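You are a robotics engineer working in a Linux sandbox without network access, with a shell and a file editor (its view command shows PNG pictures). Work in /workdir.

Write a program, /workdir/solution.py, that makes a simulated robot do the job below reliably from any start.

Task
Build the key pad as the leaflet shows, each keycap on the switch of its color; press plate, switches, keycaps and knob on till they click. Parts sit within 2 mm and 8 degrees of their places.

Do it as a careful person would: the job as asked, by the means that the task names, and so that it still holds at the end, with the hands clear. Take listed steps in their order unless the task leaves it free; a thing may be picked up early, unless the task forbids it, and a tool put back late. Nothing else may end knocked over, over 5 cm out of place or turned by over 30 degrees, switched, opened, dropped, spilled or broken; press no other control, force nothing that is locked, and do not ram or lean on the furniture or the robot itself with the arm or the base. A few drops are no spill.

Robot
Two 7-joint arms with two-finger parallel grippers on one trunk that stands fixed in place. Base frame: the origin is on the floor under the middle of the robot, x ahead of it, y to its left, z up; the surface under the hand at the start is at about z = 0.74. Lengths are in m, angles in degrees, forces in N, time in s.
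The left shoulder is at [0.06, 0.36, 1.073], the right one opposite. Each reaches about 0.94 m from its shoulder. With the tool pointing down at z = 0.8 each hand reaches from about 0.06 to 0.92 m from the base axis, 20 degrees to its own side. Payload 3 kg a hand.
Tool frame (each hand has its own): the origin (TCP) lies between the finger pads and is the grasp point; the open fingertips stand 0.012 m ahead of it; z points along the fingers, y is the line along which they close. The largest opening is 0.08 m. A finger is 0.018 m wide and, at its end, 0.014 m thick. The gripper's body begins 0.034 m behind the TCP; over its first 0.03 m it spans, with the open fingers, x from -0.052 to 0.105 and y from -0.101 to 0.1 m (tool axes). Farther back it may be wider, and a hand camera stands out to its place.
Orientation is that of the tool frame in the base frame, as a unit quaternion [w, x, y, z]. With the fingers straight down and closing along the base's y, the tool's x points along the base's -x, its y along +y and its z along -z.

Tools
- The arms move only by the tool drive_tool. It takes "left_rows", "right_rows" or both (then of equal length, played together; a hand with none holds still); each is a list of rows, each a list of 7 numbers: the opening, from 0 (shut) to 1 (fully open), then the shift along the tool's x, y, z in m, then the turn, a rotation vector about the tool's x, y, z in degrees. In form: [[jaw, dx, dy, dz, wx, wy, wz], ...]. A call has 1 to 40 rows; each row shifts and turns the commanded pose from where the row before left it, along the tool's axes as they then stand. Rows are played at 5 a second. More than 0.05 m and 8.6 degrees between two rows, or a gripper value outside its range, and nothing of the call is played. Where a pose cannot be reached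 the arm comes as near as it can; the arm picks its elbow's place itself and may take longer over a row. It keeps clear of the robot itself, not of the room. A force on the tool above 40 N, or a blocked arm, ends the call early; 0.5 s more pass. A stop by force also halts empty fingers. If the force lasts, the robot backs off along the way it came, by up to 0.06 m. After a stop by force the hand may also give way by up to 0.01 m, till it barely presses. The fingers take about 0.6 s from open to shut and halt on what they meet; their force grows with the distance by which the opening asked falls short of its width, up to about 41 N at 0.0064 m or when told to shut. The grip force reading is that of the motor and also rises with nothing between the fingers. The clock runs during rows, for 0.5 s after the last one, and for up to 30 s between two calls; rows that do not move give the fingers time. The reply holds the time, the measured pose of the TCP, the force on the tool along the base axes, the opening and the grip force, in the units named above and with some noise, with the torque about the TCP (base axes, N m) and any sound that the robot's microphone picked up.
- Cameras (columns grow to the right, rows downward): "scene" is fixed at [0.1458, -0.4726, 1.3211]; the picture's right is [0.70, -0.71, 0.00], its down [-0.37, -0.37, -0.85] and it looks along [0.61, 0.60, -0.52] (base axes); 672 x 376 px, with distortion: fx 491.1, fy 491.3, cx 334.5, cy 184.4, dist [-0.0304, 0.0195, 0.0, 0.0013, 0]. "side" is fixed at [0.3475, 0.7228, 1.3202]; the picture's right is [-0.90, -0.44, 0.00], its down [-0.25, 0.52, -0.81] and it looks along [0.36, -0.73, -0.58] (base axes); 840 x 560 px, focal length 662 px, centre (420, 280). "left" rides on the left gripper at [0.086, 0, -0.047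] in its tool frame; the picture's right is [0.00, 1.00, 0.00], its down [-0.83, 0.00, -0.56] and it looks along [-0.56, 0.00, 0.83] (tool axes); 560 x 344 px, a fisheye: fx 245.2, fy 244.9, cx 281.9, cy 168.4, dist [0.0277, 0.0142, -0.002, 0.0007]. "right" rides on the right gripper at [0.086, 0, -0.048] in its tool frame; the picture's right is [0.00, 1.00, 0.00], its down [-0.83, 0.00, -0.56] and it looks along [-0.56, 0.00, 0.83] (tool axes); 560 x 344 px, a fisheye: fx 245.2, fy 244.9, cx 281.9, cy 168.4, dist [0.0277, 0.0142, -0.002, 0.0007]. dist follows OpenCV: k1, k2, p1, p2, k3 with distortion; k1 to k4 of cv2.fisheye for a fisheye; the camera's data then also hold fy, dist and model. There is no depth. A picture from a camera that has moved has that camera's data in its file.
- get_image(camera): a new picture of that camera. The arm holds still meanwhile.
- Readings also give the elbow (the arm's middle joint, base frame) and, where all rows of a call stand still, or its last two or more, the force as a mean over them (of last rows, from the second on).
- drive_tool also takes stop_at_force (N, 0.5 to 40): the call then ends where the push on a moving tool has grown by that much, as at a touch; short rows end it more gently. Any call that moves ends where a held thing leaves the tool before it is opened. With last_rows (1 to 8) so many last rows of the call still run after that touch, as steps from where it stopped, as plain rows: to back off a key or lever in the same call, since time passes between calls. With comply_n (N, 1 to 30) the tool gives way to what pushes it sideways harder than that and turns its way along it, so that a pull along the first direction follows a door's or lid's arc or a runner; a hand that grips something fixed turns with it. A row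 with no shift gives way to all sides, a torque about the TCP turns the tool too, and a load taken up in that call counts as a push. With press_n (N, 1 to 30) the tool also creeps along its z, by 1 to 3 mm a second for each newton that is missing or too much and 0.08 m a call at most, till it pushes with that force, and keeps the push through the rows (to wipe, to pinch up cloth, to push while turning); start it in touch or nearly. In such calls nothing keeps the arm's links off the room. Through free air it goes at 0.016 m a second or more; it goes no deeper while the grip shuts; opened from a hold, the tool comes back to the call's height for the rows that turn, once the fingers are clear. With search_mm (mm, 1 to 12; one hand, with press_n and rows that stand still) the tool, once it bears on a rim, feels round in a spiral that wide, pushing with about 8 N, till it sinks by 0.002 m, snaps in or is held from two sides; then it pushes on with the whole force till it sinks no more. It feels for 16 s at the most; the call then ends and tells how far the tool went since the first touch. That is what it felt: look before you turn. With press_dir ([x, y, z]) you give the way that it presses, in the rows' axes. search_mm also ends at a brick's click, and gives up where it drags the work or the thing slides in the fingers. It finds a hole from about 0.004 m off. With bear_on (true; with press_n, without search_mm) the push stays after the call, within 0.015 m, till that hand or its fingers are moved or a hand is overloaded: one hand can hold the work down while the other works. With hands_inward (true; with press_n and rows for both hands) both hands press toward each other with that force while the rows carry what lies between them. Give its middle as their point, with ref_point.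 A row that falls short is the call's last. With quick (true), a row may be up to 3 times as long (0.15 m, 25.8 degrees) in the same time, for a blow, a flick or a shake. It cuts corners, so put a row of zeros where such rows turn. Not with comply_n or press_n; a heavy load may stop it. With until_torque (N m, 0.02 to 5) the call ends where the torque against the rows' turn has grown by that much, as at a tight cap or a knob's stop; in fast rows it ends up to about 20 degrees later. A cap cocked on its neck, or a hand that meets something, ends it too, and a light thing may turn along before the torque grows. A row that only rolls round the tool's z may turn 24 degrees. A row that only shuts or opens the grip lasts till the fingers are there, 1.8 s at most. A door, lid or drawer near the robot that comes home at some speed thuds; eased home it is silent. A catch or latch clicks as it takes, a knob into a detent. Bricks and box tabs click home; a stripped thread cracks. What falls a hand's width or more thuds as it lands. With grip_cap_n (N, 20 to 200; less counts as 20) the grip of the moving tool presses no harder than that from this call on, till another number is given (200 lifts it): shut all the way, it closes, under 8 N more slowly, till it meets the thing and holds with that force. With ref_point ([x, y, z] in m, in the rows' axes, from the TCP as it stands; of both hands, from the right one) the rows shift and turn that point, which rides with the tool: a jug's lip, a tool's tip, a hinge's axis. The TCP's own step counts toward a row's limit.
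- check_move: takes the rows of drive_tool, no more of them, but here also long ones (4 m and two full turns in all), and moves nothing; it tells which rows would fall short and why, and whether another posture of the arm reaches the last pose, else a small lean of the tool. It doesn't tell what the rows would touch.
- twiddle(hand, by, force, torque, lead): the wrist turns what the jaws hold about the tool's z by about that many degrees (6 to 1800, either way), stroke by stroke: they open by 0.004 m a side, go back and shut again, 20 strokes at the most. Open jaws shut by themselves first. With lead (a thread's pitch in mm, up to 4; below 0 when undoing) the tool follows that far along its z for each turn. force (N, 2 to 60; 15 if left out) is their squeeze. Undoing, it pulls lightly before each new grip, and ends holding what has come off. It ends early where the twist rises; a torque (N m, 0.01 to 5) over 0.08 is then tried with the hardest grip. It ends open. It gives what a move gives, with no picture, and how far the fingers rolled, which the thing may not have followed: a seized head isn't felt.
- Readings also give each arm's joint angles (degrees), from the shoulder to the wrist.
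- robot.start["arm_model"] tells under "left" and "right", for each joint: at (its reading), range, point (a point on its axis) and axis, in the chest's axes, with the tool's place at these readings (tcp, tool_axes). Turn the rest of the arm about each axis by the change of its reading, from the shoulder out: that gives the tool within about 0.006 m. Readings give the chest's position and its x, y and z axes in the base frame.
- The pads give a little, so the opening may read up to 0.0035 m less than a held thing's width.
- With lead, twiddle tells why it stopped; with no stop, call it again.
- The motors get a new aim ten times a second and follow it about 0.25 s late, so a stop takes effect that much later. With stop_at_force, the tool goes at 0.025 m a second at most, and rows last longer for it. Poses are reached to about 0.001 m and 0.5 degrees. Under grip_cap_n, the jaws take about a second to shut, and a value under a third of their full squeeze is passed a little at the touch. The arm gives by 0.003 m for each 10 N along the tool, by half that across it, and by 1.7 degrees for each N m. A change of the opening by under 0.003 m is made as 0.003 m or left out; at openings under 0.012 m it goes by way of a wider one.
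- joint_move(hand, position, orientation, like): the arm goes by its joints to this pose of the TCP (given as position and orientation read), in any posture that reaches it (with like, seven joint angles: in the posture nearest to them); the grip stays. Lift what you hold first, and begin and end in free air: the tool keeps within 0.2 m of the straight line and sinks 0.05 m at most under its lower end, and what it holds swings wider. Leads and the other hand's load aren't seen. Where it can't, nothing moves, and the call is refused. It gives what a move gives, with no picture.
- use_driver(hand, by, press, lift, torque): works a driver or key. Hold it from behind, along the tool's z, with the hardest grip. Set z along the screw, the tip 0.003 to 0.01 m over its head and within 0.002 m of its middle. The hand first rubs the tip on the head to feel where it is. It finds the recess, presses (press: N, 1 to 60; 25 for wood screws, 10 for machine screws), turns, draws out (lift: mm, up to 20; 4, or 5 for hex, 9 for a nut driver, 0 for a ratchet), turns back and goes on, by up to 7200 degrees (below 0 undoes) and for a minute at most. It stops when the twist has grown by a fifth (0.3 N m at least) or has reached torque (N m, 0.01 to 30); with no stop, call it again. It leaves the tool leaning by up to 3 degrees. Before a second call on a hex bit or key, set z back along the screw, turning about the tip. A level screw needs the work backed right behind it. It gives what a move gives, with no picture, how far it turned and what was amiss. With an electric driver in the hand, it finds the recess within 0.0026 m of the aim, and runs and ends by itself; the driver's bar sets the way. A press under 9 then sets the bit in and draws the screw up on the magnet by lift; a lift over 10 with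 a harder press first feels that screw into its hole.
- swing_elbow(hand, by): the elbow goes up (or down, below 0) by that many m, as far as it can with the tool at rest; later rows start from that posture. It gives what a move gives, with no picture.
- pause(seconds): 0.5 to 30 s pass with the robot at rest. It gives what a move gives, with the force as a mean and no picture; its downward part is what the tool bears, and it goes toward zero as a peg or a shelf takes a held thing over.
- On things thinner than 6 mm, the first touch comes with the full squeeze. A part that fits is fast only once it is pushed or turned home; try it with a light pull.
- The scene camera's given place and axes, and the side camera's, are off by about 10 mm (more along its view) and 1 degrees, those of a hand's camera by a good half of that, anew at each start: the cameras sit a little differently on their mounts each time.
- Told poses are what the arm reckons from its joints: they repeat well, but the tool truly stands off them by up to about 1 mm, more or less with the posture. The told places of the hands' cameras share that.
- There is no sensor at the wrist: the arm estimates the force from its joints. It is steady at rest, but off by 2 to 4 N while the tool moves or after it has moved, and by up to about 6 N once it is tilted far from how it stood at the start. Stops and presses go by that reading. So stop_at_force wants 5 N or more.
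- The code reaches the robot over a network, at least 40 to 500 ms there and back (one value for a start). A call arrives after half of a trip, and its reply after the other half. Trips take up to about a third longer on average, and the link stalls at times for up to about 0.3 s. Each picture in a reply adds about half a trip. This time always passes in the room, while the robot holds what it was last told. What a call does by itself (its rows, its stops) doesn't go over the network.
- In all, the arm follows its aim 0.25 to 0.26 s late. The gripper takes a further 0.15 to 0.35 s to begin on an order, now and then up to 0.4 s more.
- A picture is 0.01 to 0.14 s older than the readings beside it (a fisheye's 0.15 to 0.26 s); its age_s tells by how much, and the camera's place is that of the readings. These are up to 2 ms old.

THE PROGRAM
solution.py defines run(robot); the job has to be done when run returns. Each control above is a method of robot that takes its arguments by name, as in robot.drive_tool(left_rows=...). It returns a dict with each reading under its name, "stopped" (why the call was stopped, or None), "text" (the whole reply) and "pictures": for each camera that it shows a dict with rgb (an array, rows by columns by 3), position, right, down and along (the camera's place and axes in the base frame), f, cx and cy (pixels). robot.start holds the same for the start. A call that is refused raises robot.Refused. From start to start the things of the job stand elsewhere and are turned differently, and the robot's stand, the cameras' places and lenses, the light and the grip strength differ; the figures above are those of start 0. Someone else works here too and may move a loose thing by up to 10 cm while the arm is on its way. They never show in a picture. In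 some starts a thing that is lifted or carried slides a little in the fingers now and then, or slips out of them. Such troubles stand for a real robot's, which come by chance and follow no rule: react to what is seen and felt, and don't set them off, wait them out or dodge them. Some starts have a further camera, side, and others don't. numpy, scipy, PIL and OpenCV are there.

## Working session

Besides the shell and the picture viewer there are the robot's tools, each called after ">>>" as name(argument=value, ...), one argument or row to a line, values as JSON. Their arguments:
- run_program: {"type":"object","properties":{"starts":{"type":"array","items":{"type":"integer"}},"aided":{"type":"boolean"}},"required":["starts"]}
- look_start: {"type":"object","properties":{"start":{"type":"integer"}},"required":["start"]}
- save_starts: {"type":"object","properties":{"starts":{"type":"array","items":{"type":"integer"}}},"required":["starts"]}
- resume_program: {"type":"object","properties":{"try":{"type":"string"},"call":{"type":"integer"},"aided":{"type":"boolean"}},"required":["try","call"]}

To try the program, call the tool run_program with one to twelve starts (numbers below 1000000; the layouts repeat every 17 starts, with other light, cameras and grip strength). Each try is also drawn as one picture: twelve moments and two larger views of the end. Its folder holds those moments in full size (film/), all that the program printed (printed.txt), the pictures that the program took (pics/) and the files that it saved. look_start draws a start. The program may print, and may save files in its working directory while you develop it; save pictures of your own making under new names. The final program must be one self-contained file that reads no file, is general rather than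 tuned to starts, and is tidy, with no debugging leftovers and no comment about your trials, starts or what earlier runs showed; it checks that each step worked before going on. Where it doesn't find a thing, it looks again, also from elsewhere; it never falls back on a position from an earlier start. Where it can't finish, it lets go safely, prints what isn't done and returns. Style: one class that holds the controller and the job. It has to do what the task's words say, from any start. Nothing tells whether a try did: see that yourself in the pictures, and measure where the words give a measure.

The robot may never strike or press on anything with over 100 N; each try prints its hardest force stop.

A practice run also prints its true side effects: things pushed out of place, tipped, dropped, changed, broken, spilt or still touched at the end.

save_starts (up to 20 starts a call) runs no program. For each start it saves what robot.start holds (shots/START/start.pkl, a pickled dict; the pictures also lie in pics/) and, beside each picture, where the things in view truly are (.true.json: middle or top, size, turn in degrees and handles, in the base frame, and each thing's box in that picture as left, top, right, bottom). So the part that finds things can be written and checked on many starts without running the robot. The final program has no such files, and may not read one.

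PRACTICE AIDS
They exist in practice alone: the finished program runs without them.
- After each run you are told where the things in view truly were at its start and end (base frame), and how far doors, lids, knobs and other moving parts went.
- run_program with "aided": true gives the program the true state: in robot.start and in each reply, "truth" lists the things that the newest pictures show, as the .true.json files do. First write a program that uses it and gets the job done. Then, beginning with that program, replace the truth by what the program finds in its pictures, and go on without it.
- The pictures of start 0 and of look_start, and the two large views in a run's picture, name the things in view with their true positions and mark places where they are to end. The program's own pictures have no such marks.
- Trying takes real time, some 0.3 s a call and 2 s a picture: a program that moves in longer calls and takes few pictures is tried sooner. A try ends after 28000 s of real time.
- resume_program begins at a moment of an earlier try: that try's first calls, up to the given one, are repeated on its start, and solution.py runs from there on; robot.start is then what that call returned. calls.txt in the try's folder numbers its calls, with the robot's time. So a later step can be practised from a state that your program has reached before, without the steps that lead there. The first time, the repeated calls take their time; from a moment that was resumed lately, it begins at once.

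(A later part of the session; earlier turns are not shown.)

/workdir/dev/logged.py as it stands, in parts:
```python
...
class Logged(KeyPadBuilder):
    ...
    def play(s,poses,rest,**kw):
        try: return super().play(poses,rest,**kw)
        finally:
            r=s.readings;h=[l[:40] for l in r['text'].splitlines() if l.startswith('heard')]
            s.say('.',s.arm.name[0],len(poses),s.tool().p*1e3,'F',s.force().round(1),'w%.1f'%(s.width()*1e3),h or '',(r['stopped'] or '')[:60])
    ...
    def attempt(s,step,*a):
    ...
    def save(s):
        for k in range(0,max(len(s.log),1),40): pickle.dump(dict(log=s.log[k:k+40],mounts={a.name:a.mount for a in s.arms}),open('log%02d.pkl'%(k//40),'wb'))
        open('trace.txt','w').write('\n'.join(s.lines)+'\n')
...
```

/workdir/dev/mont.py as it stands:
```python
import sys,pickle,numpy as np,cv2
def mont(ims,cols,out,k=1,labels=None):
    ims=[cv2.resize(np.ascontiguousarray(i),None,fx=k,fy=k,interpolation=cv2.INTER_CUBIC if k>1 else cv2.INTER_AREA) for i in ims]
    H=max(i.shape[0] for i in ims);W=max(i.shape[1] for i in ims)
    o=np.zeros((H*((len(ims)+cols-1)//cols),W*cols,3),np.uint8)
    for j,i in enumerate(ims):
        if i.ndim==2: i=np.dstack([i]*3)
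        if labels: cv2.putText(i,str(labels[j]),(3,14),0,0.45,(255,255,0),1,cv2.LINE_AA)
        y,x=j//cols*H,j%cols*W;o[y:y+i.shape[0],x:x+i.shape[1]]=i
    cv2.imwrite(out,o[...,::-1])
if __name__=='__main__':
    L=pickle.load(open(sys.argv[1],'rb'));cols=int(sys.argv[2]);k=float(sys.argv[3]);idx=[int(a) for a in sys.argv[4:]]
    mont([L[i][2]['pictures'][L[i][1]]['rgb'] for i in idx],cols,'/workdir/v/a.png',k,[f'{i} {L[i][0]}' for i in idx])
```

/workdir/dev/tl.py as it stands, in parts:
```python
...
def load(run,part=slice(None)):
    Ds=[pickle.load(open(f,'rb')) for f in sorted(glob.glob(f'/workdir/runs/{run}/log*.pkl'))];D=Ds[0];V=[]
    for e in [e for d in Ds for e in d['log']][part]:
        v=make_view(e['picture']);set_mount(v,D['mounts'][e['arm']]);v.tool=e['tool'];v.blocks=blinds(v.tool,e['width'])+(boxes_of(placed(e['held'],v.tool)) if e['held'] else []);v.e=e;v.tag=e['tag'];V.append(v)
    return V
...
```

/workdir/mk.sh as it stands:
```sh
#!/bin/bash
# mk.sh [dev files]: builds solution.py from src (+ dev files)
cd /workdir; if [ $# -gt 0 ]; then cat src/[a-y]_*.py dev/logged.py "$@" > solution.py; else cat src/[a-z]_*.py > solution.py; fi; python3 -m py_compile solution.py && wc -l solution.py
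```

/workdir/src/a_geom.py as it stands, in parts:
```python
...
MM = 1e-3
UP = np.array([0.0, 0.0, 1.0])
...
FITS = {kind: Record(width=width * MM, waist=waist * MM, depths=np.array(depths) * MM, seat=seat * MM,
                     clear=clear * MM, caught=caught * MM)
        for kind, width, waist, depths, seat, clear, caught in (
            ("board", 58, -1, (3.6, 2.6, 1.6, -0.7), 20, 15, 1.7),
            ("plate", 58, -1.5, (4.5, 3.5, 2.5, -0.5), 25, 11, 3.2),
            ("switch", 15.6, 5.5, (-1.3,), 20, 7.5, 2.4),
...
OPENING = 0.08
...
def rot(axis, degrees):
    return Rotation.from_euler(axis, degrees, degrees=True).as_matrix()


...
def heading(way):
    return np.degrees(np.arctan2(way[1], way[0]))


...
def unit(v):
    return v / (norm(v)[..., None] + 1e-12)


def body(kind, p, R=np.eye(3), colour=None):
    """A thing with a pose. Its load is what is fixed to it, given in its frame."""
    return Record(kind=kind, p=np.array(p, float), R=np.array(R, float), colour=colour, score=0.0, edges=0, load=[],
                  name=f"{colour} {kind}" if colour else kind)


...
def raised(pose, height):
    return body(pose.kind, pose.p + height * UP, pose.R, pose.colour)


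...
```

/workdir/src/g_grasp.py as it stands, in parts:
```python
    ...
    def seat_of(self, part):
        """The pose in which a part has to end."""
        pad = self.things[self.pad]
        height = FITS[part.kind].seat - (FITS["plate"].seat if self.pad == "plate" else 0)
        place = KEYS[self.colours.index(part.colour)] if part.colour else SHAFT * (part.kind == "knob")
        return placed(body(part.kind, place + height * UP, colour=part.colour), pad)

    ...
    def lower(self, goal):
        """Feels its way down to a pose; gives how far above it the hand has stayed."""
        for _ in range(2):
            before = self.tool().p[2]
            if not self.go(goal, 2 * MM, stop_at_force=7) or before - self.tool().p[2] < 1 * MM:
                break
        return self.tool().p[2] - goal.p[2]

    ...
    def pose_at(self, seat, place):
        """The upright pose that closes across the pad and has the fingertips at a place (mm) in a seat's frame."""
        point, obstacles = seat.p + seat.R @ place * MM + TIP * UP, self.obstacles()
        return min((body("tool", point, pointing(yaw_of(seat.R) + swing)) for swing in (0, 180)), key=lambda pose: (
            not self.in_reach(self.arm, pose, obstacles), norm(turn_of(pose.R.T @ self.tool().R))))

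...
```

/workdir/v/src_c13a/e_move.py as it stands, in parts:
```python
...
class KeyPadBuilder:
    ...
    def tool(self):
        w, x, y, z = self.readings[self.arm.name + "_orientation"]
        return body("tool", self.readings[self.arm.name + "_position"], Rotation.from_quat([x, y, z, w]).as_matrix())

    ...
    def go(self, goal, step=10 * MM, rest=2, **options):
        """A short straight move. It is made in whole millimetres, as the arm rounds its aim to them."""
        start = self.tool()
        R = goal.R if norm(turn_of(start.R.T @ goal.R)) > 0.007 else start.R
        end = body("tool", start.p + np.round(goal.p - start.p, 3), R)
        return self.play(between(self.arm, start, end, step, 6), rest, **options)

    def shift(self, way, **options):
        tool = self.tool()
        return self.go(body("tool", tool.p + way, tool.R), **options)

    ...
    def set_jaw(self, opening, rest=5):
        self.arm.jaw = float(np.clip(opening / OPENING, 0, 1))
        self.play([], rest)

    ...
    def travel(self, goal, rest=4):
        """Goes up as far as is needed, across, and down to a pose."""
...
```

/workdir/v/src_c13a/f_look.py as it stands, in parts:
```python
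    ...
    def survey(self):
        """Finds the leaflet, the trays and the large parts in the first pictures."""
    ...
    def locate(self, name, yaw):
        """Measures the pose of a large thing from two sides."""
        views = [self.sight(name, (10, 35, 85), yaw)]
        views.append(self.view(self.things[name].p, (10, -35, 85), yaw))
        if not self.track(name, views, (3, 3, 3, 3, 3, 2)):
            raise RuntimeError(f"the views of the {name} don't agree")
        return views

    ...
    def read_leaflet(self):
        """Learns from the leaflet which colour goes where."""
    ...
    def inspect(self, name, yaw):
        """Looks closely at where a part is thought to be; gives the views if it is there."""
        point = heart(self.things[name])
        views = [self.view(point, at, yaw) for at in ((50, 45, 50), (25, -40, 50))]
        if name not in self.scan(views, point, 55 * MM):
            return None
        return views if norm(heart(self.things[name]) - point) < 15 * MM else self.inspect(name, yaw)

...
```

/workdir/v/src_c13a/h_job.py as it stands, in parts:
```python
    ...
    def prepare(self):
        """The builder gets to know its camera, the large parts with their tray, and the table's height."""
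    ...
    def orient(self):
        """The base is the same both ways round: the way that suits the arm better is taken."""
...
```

```bash
cd /workdir; cat src/e_move.py; cat dev/logged.py; cat dev/x20.py; cat dev/x51.py
```

```text
# ---------------------------------------------------------------------------- the robot and its job

class KeyPadBuilder:
    """Controls the robot and builds the key pad. A step that goes wrong raises RuntimeError."""

    def __init__(self, robot):
        self.robot = robot
        self.readings = dict(robot.start)
        self.arms = [describe_arm(name, robot.start) for name in ("left", "right")]
        self.arm = self.builder = self.arms[0]
        self.things = {"table": body("table", TABLE * UP)}
        self.pad = "base"
        self.colours = []
        self.todo = ["the whole pad"]
        self.bad_grips, self.tries, self.doubted = [], 0, False
        self.clicks, self.pops, self.spent = 0, 0, Counter()
        self.chance = np.random.default_rng(0)

    # ------------------------------------------------------------------------ moving

    def tool(self):
        w, x, y, z = self.readings[self.arm.name + "_orientation"]
        return body("tool", self.readings[self.arm.name + "_position"], Rotation.from_quat([x, y, z, w]).as_matrix())

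    def width(self):
        return self.readings[self.arm.name + "_gripper_width"]

    def force(self):
        name = self.arm.name
        return np.array(self.readings.get(name + "_mean force", self.readings[name + "_ft_force"]))

    def call(self, control, **arguments):
        """Uses one of the robot's controls; counts the clicks of parts going home and the pops of parts coming loose."""
        reply = getattr(self.robot, control)(**arguments)
        heard = " ".join(line for line in reply["text"].splitlines() if line.startswith("heard"))
        self.clicks += heard.count("snap") + heard.count("click")
        self.pops += heard.count("pop")
        return reply

    def play(self, poses, rest, **options):
        """Drives the hand through the poses, then rests for some rows; tells whether a force stopped it."""
        rows, last = [], self.tool()
        for pose in poses + [poses[-1] if poses else last] * rest:
            step = relative(pose, last)
            rows.append([self.arm.jaw, *step.p.tolist(), *np.degrees(turn_of(step.R)).tolist()])
            last = pose
        for first in range(0, len(rows), 40):
            self.readings = self.call("drive_tool", **{self.arm.name + "_rows": rows[first:first + 40]}, **options)
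            stopped = self.readings["stopped"]
            if stopped and "left the tool" in stopped:
                self.note_loss()
            if stopped:
                return True
        return False

    def note_loss(self):
        """The held part has left the fingers: it is to be looked for under them."""
        if self.arm.held:
            part = placed(self.arm.held, self.tool())
            self.things[part.name] = body(part.kind, [*part.p[:2], TABLE + 3 * MM], rot("z", yaw_of(part.R)), part.colour)
            self.arm.held = None
            raise RuntimeError(f"the {part.name} has slipped out of the fingers")

    def go(self, goal, step=10 * MM, rest=2, **options):
        """A short straight move. It is made in whole millimetres, as the arm rounds its aim to them."""
        start = self.tool()
        R = goal.R if norm(turn_of(start.R.T @ goal.R)) > 0.007 else start.R
        end = body("tool", start.p + np.round(goal.p - start.p, 3), R)
        return self.play(between(self.arm, start, end, step, 6), rest, **options)

    def shift(self, way, **options):
        tool = self.tool()
        return self.go(body("tool", tool.p + way, tool.R), **options)

    def settle(self, goal):
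        """Comes as near to a pose as the arm can aim."""
        for leeway in (0.6, 0.6, 0.6, 0.7, 0.8, 1):
            if self.go(goal, 5 * MM):
                raise RuntimeError("the hand has met something on its way")
            if np.abs(self.tool().p - goal.p).max() < leeway * MM:
                return

    def set_jaw(self, opening, rest=5):
        self.arm.jaw = float(np.clip(opening / OPENING, 0, 1))
        self.play([], rest)

    def obstacles(self, *but):
        return stack(boxes_of(*(part for name, thing in self.things.items() if name not in but
                                for part in with_load(thing))))

    def in_reach(self, arm, pose, obstacles, stretch=STRETCH, passing=False):
        """Whether an arm can take a pose, or just pass it, with its links and the gripper's body clear of everything."""
        if is_too_far(arm, pose, stretch):
            return False
        stand = posture(arm, pose)
        return (stand.stretch < stretch and (passing or stand.bend > 0.05 and arm.twist[0] + 8 < stand.twist < arm.twist[1] - 8)
                and clearance([box(pose, *corners) for corners in HAND_BULK] + stand.links, obstacles, 5 * MM) > 4 * MM)

    def held_boxes(self, pose):
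        return boxes_of(placed(self.arm.held, pose)) if self.arm.held else []

    def front_boxes(self, pose, play):
        """The room that the fingers take if they open by some play, with what they hold."""
        return finger_boxes(pose, self.width(), self.width() + play) + self.held_boxes(pose)

    def is_free(self, pose, obstacles, passing=False):
        """Whether the hand can take or pass a pose, with room to spare for its fingers and what they hold."""
        boxes = self.front_boxes(pose, max(self.arm.jaw * OPENING - self.width(), 0))
        return (lowest(boxes) > TABLE + 25 * MM and clearance(boxes, obstacles, 8 * MM) > 7 * MM
                and self.in_reach(self.arm, pose, obstacles, STRETCH + 0.012 * passing, passing))

    def raise_elbow(self):
        """The elbow strays as the hand turns: this brings it back up, clear of the leaflet."""
        if norm(self.readings[self.arm.name + "_elbow"] - posture(self.arm, self.tool()).elbow) > 40 * MM:
            self.readings = self.call("swing_elbow", hand=self.arm.name, by=0.3)

    def travel(self, goal, rest=4):
        """Goes up as far as is needed, across, and down to a pose."""
        arm, start, obstacles = self.arm, self.tool(), self.obstacles()
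        turning = abs(posture(arm, goal).twist - posture(arm, start).twist) > 45
        for level in np.arange(min(start.p[2], goal.p[2]), PARK[2] + 0.05, 8 * MM):
            a, b = (body("tool", [*pose.p[:2], max(pose.p[2], level)], pose.R) for pose in (start, goal))
            if all(self.is_free(pose, obstacles, passing=True) for pose in between(arm, a, b, 10 * MM, 6)[::-1]):
                break
        else:
            raise RuntimeError("there is no free way for the hand")
        stops = [start, raised(a, 0.03 * turning), raised(b, 0.03 * turning), goal]
        legs = [between(arm, first, last, 0.015 if arm.held else 0.035, 7.5) + [last]
                if norm(last.p - first.p) > 1e-4 or first is stops[1] else [] for first, last in zip(stops, stops[1:])]
        for poses, rows in ((legs[0] + legs[1], 1), (legs[2], rest - 1)) if turning else ((sum(legs, []), rest - 1),):
            if self.play(poses, rows):
                raise RuntimeError("the hand has met something on its way")
            if rows == 1:
                self.raise_elbow()
        miss = relative(self.tool(), goal)
        if norm(miss.p) > 6 * MM or norm(turn_of(miss.R)) > 0.05:
            raise RuntimeError("the hand has not reached its aim")

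    def park(self):
        self.travel(body("tool", PARK * [1, self.arm.side, 1], TOOL_DOWN), rest=2)

    def use(self, arm):
        """Lets one arm work; the other one makes room."""
        if arm is not self.arm:
            self.park()
            self.arm = arm
            self.things["table"].p[2] = arm.level or TABLE


import pickle,time,traceback,functools
np.set_printoptions(suppress=True,linewidth=170,precision=2)
def tbody(t):
    n=t['name'];p=np.array(t['centre'],float);R=rot('z',t['yaw'])
    if n=='switch plate': p[2]=t['foot_top_z'][1];return body('plate',p,R)
    if n=='pad circuit board': p[2]-=.0098;return body('board',p,R)
    p[2]=t['foot_top_z'][0]
    if n=='pad base': return body('base',p,R)
    if n=='volume knob': return body('knob',p,R)
    return body(n.split()[1],p,R,n.split()[0])
def show(b,tag=''): print('  ',tag,b.name,b.p*1e3,'yaw %.1f tilt %.1f score %.2f'%(yaw_of(b.R),tilt_of(b.R),b.score),flush=True)
class Spy:
    def __init__(s,robot,owner): s.r=robot;s.o=owner;s.start=robot.start;s.Refused=robot.Refused;s.n=0
    def __getattr__(s,k):
        def f(**kw):
            r=getattr(s.r,k)(**kw);s.n+=1;s.o.note(r);return r
        return f
class Logged(KeyPadBuilder):
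    def __init__(s,robot):
        s.log=[];s.truth={};s.tag='';s.lines=[];s.depth=0;super().__init__(Spy(robot,s));s.note(robot.start)
    def note(s,r):
        for t in r.get('truth',[]) or []: s.truth[tbody(t).name]=t
    def say(s,*a):
        s.lines.append('%4d %4d %5.0f '%(s.robot.n,len(s.log),s.readings['t'])+'  '*s.depth+' '.join(map(str,a)))
    def state(s): return pickle.loads(pickle.dumps(dict(things=s.things,held=s.arm.held,pad=s.pad,colours=s.colours,todo=s.todo,arms={a.name:(a.mount,a.level,a.jaw) for a in s.arms},builder=s.builder.name,arm=s.arm.name,readings={k:v for k,v in s.readings.items() if k!='pictures'})))
    def look(s):
        r=s.call('get_image',camera=s.arm.name);pic=r['pictures'][s.arm.name]
        s.log.append(dict(tag=s.tag,picture=pic,tool=s.tool(),width=s.width(),mount=s.arm.mount.copy(),truth=dict(s.truth),t=s.readings['t'],call=s.robot.n,**s.state()))
        return s.hand_view(pic)
    def play(s,poses,rest,**kw):
        try: return super().play(poses,rest,**kw)
        finally:
            r=s.readings;h=[l[:40] for l in r['text'].splitlines() if l.startswith('heard')]
            s.say('.',s.arm.name[0],len(poses),s.tool().p*1e3,'F',s.force().round(1),'w%.1f'%(s.width()*1e3),h or '',(r['stopped'] or '')[:60])
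    def call(s,control,**kw):
        r=super().call(control,**kw)
        if control not in('drive_tool','get_image'): s.say('*',control,kw.get('hand'),np.array(s.readings[s.arm.name+'_joint angles']).round(),'->',np.array(r[s.arm.name+'_joint angles']).round(),(np.array(r[s.arm.name+'_position'])-s.tool().p)*1e3)
        return r
    def attempt(s,step,*a):
        import io,contextlib
        with contextlib.redirect_stdout(io.StringIO()) as o: r=super().attempt(step,*a)
        o=o.getvalue()
        if step!=s.recover:
            s.same=s.same+1 if o and o==s.last else 0;s.last=o
        if o and not s.same: print(s.robot.n,o.replace('Trouble: the ','').strip())
        if s.same>3 or s.robot.n>s.cap: raise KeyError('repeats')
        return r
    same=0;last='';cap=1400
    def save(s):
        for k in range(0,max(len(s.log),1),40): pickle.dump(dict(log=s.log[k:k+40],mounts={a.name:a.mount for a in s.arms}),open('log%02d.pkl'%(k//40),'wb'))
        open('trace.txt','w').write('\n'.join(s.lines)+'\n')
def brief(x):
    if isinstance(x,Record) and hasattr(x,'kind'): return '<%s %s y%.1f t%.1f s%.2f>'%(x.name,x.p*1e3,yaw_of(x.R),tilt_of(x.R),x.score)
    if isinstance(x,Record) and hasattr(x,'span'): return '<grip %s sq%d c%.1f o%.1f %s y%.0f l%.0f>'%(x.arm.name,x.square,x.cost,x.span*1e3,x.pose.p*1e3,yaw_and_lean(x.pose.R)[0],180-tilt_of(x.pose.R))
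    if isinstance(x,Record): return getattr(x,'name','<>')
    if isinstance(x,(list,tuple)): return '['+', '.join(map(brief,x))+']'
    if callable(x): return 'f'
    if isinstance(x,float): return '%.4g'%x
    if isinstance(x,np.ndarray): return str(x*1e3)
    return str(x)
def traced(name):
    f=getattr(KeyPadBuilder,name)
    def g(s,*a,**k):
        quiet=name in('plan_grip','plan_drop','track','match','check_hold','scan','is_seated','plan_drag','plan_shove')
        if not quiet: s.say('>',name,brief(a));s.tag=name
        s.depth+=1;t0=time.process_time()
        try: r=f(s,*a,**k)
        except Exception as e: s.depth-=1;s.say('!',name,repr(e));raise
        s.depth-=1;extra=''
        if name in('track','locate','calibrate'): extra=brief(s.things[a[0]])
        if name=='calibrate': extra+=' mount %s %s'%(s.arm.mount[:3]*1e3,np.degrees(s.arm.mount[3:]))
        if name=='scan': extra=''.join('\n'+' '*24+brief(s.things[n])+(' true %s t%d'%((tbody(s.truth[n]).p-s.things[n].p)*1e3,s.truth[n]['tilt']) if n in s.truth else '') for n in r)
        if name in('pick','check_hold'):
            h=s.arm.held;extra=brief(h)
            if name=='check_hold' and h.name in s.truth: extra+=' true %s t%d'%((tbody(s.truth[h.name]).p-s.tool().p)@s.tool().R*1e3,s.truth[h.name]['tilt'])
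        if quiet or extra or r is not None: s.say('<',name,a[0] if quiet and a and isinstance(a[0],str) else '',brief(r) if name not in('scan','locate','calibrate','inspect') else '',extra,'(%.1fs)'%(time.process_time()-t0))
        return r
    return g
for _n in 'survey match track locate calibrate read_leaflet scan inspect hunt plan_grip plan_drop pick take set_down push press feel_in check_hold line_up insert is_seated drag shove plan_shove plan_drag move_base make_room finish recover review square_up correct_height'.split():
    if hasattr(KeyPadBuilder,_n): setattr(Logged,_n,traced(_n))
def run(robot):
    s=Logged(robot)
    try: s.build();s.leave()
    except KeyError as e: print('ABORT',e) if 'repeats' in str(e) else traceback.print_exc(limit=-3)
    except Exception: traceback.print_exc(limit=-3)
    finally: s.save();print('calls',s.robot.n,'pictures',len(s.log),'t',s.readings['t'],'todo',s.todo[:1])
def boff(s):
    T=s.truth;o=(np.array(T['board']['centre'])-T['base']['centre'])@rot('z',T['board']['yaw'])*1e3
    return o
def cycles(s,n,tag):
    for blk in range(n):
        s.locate('plate',heading(s.things['plate'].p-s.arm.shoulder))
        if boff(s)[2]<15.5: print(tag,'GLITCH before',blk,boff(s));return True
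        pad=s.things['plate'];x=(-39,13,-13)[tag%3] if not any(p.kind=='switch' for p in pad.load) else 13
        R=min((pointing(yaw_of(pad.R)+sw) for sw in(0,180)),key=lambda R:norm(turn_of(R.T@s.tool().R)))
        pose=body('tool',pad.p+pad.R@np.array([x,0,0])*MM+TIP*UP,R)
        s.arm.jaw=0;s.travel(raised(pose,20*MM),rest=6);s.settle(raised(pose,4*MM));s.lower(raised(pose,-3*MM));s.shift(2*MM*UP)
        t=s.tool();out=unit((t.p-s.arm.shoulder)*[1,1,0])
        for c in range(8):
            P=[]
            for k in range(1,7): P+=[body('tool',t.p-2*k*MM*UP+np.round(out*MM*(k//2.6),3),t.R)]*2
            P+=[body('tool',t.p-k*MM*UP,t.R) for k in(7,3,0,0,0)]
            s.play(P*2,0)
            if s.pops:
                s.shift(30*MM*UP);s.locate('plate',heading(s.things['plate'].p-s.arm.shoulder));print(tag,'POP block',blk,'call',c,boff(s));return True
        if tag<7:
            s.lower(raised(pose,-3*MM));t=s.tool()
            for r in(1,2):
                s.play([body('tool',t.p+[x,y,-MM],t.R) for x,y in[(0,0),*np.round(ring(0*UP,r*1.1,0,8*r)[0][:,:2],3),(r*MM,0),(0,0)]]+[t],1)
        s.shift(30*MM*UP);a=boff(s)[1];s.look()
        if boff(s)[2]<15.5: print(tag,'GLITCH',boff(s));return True
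    print('%d:%.1f/%.1f'%(tag,a,boff(s)[1]),end=' ')
def nudge(s,a):
    s.locate('plate',heading(s.things['plate'].p-s.arm.shoulder));pad=s.things['plate'];way=pad.R@rot('z',a)[:,0]
    R=min((pointing(yaw_of(pad.R)+sw) for sw in(0,180)),key=lambda R:norm(turn_of(R.T@s.tool().R)))
    pose=body('tool',pad.p+pad.R@SHAFT+(9*MM+TIP)*UP,R);s.arm.jaw=.2
    s.travel(raised(pose,25*MM),rest=6);s.go(pose,3*MM);s.set_jaw(0);s.shift(way*3*MM,step=MM);s.set_jaw(.016);s.shift(25*MM*UP)
def run(robot):
    s=Logged(robot)
    try:
        s.survey();s.prepare();s.read_leaflet();s.orient()
        s.todo=["board","plate"]+[f"{c} switch" for c in s.colours]
        while 'plate' in s.todo and s.robot.n<250: s.attempt(s.advance,s.todo[0])
        print('yaw %.0f'%yaw_of(s.things['plate'].R),'z %.1f'%(s.things['plate'].p[2]*1e3),boff(s)[:2].round(1))
        for k in range(14):
            nudge(s,(90,270)[k%2])
            if k<7: s.square_up()
            if cycles(s,1,k): return
    except Exception: traceback.print_exc(limit=-2)
    finally: s.save();print('calls',s.robot.n,'t',s.readings['t'])
```

```bash
cd /workdir/dev; cat t_truth.py; ls ../runs | tail -40; python3 - <<'E'
from tl import *
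import tl,inspect
print(inspect.getsource(tl.load))
E
```

```text
import sys,pickle,glob,numpy as np
from tl import *
for run in sys.argv[1:]:
    logs=sum([pickle.load(open(f,'rb'))['log'] for f in sorted(glob.glob(f'/workdir/runs/{run}/log*.pkl'))],[])
    last=None
    for k,l in enumerate(logs):
        T=l['truth']
        if 'base' not in T or 'board' not in T: continue
        def f(n): return np.array(T[n]['centre'])*1e3
        R=rot('z',T['base']['yaw'])
        s=' '.join('%s %s y%.0f'%(n,((f(n)-f('base'))@R).round(1),wrap(T[n]['yaw']-T['base']['yaw'],180)) for n in('board','plate') if n in T)
        if s!=last and l['pad']=='plate': print(k,l['call'],l['todo'][:1],f('base'),s)
        last=s
056_start3
057_start17
058_start17
059_start15
060_start15
061_start11
061_start13
061_start19
061_start23
061_start25
061_start27
062_start23
063_start23
064_start23
065_start23
066_start23
067_start18
067_start20
067_start22
067_start26
067_start28
067_start29
067_start33
067_start34
069_start0
069_start13
069_start16
069_start2
069_start20
069_start26
069_start28
069_start8
070_start0
070_start13
070_start14
070_start16
070_start2
070_start26
070_start4
070_start8
def load(run,part=slice(None)):
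    Ds=[pickle.load(open(f,'rb')) for f in sorted(glob.glob(f'/workdir/runs/{run}/log*.pkl'))];D=Ds[0];V=[]
    for e in [e for d in Ds for e in d['log']][part]:
        v=make_view(e['picture']);set_mount(v,D['mounts'][e['arm']]);v.tool=e['tool'];v.blocks=blinds(v.tool,e['width'])+(boxes_of(placed(e['held'],v.tool)) if e['held'] else []);v.e=e;v.tag=e['tag'];V.append(v)
    return V
```

```bash
cd /workdir/dev; python3 - <<'E'
import pickle,glob,numpy as np
l=pickle.load(open('/workdir/runs/070_start26/log01.pkl','rb'))['log'][-1] if glob.glob('/workdir/runs/070_start26/log01.pkl') else pickle.load(open('/workdir/runs/070_start26/log00.pkl','rb'))['log'][-1]
for n in('base','board','plate'): print(l['truth'][n])
E
python3 - <<'E'
from tl import *
E
for r in 070_start26 070_start2 070_start13 070_start8 070_start0 070_start16 069_start26 069_start2; do echo $r; cat ../runs/$r/printed.txt | cut -c1-300; done
```

```text
{'name': 'pad base', 'centre': [0.729, -0.222, 0.754], 'size': [0.146, 0.074, 0.029], 'yaw': -93.0, 'tilt': 0, 'foot_top_z': [0.74, 0.769]}
{'name': 'pad circuit board', 'centre': [0.728, -0.219, 0.769], 'size': [0.132, 0.058, 0.023], 'yaw': 88.0, 'tilt': 0, 'foot_top_z': [0.757, 0.781]}
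{'name': 'switch plate', 'centre': [0.728, -0.222, 0.763], 'size': [0.132, 0.058, 0.003], 'yaw': 87.0, 'tilt': 0, 'foot_top_z': [0.762, 0.765]}
070_start26
yaw 90 z 764.7 [0. 0.]
0:0.0/0.0 1:-1.0/-1.0 2:0.0/0.0 3:0.0/0.0 4:0.0/0.0 5 POP block 0 call 0 [ 2.96  1.1  15.  ]
calls 390 t 975.0
070_start2
yaw -30 z 764.5 [0. 0.]
0:0.0/0.0 1:0.0/0.0 2:0.0/0.0 3 POP block 0 call 0 [ 2.23  0.09 15.  ]
calls 276 t 699.8
070_start13
yaw -21 z 764.4 [0.9 0.4]
0:0.0/0.0 1:0.6/0.6 2 POP block 0 call 0 [ 3.16  0.2  15.  ]
calls 241 t 552.9
070_start8
yaw -34 z 764.4 [0. 0.]
0:0.0/0.0 1:0.0/0.0 2:0.0/0.0 3 POP block 0 call 7 [ 2.21  0.33 15.  ]
calls 304 t 772.5
070_start0
67 plate has slipped out of the fingers.
yaw -152 z 765.8 [2.7 0.8]
0 GLITCH before 0 [ 1.35  0.41 15.  ]
calls 161 t 296.7
070_start16
yaw -172 z 764.8 [-1.   0.1]
0:-1.0/-1.0 1:0.0/0.0 2:0.0/0.0 3:0.0/0.0 4:0.1/0.1 5:0.0/0.0 6:0.0/0.0 7:0.2/0.2 8:1.0/1.0 9:-0.2/-0.2 10:0.0/0.0 11:-0.2/-0.2 12:0.2/0.2 13:0.0/0.0 calls 619 t 1762.0
069_start26
yaw 90 plain ok [-1. -0. 16.]; n0 ok [ 1.   -0.02 16.  ]; n180 ok [-1.    0.02 16.  ]; n90 ok [-1.98  1.03 15.  ]; switch GLITCH silent 0 [-1.98  1.03 15.  ]
calls 372 t 1085.4
069_start2
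40 board has slipped out of the fingers.
yaw -30 plain ok [ 0.  0. 16.]; n0 ok [ 0.87  0.5  16.  ]; n180 ok [ 0.  0. 16.]; n90 GLITCH silent 1 [ 1.73  1.   15.  ]
calls 297 t 931.5
```

```bash
cd /workdir
cat > dev/x52.py <<'E'
def boff(s):
    T=s.truth;return (np.array(T['board']['centre'])-T['base']['centre'])@rot('z',T['board']['yaw'])*1e3
def pinch(s,roll,far=True):
    seat,width=s.seat_of(body('plate',0*UP)),FITS['plate'].width
    s.arm.jaw=(width+12*MM)/OPENING
    pose=s.pose_at(seat,(0,0,-8.3));pose.R=pose.R@rot('x',roll)
    if far: s.travel(raised(pose,22*MM),rest=5)
    else: s.go(raised(pose,6*MM+8*MM),rest=3)
    if s.go(pose,3*MM): s.shift(2*MM*UP)
    s.set_jaw(width-3*MM,3);s.set_jaw(width+12*MM,3)
    s.shift((22 if far else 14)*MM*UP,step=7*MM)
Logged.square_up=lambda s: pinch(s,2.6)
def check(s):
    s.shift(30*MM*UP);s.locate('plate',heading(s.things['plate'].p-s.arm.shoulder))
    return boff(s)[2]<15.5
def block(s,roll,far):
    pinch(s,roll,far)
    pose=s.pose_at(s.things['plate'],(0,0,0))
    s.arm.jaw=0;s.go(raised(pose,4*MM),rest=4);s.lower(raised(pose,-3*MM));s.shift(2*MM*UP)
    t=s.tool();out=unit((t.p-s.arm.shoulder)*[1,1,0]);P=[]
    for k in range(1,6): P+=[body('tool',t.p-2*k*MM*UP+np.round(out*MM*(k//2.6),3),t.R)]
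    P+=[P[-1]]+[body('tool',t.p-k*MM*UP,t.R) for k in(5,0,-2,-2)]
    s.play(P*3+[raised(t,7*MM)],0)
def run(robot):
    s=Logged(robot)
    try:
        s.survey();s.prepare();s.read_leaflet();s.orient()
        s.todo=["board","plate"]+[f"{c} switch" for c in s.colours]
        while 'plate' in s.todo and s.robot.n<250: s.attempt(s.advance,s.todo[0])
        if check(s): print('GLITCH at plate',boff(s));return
        for k in range(54):
            roll=(-1)**k*s.chance.uniform(2.2,3) if k<36 else 0
            block(s,roll,k%6==0)
            if (s.pops or k%6==5) and check(s): print('GLITCH block',k,'roll %.1f'%roll,'pops',s.pops,boff(s));return
            if s.pops: print('pop only',k);s.pops=0
        print('no glitch')
    except Exception: traceback.print_exc(limit=-2)
    finally: s.save();print('calls',s.robot.n,'t',s.readings['t'])
E
./mk.sh dev/x52.py
```

```text
2023 solution.py
```

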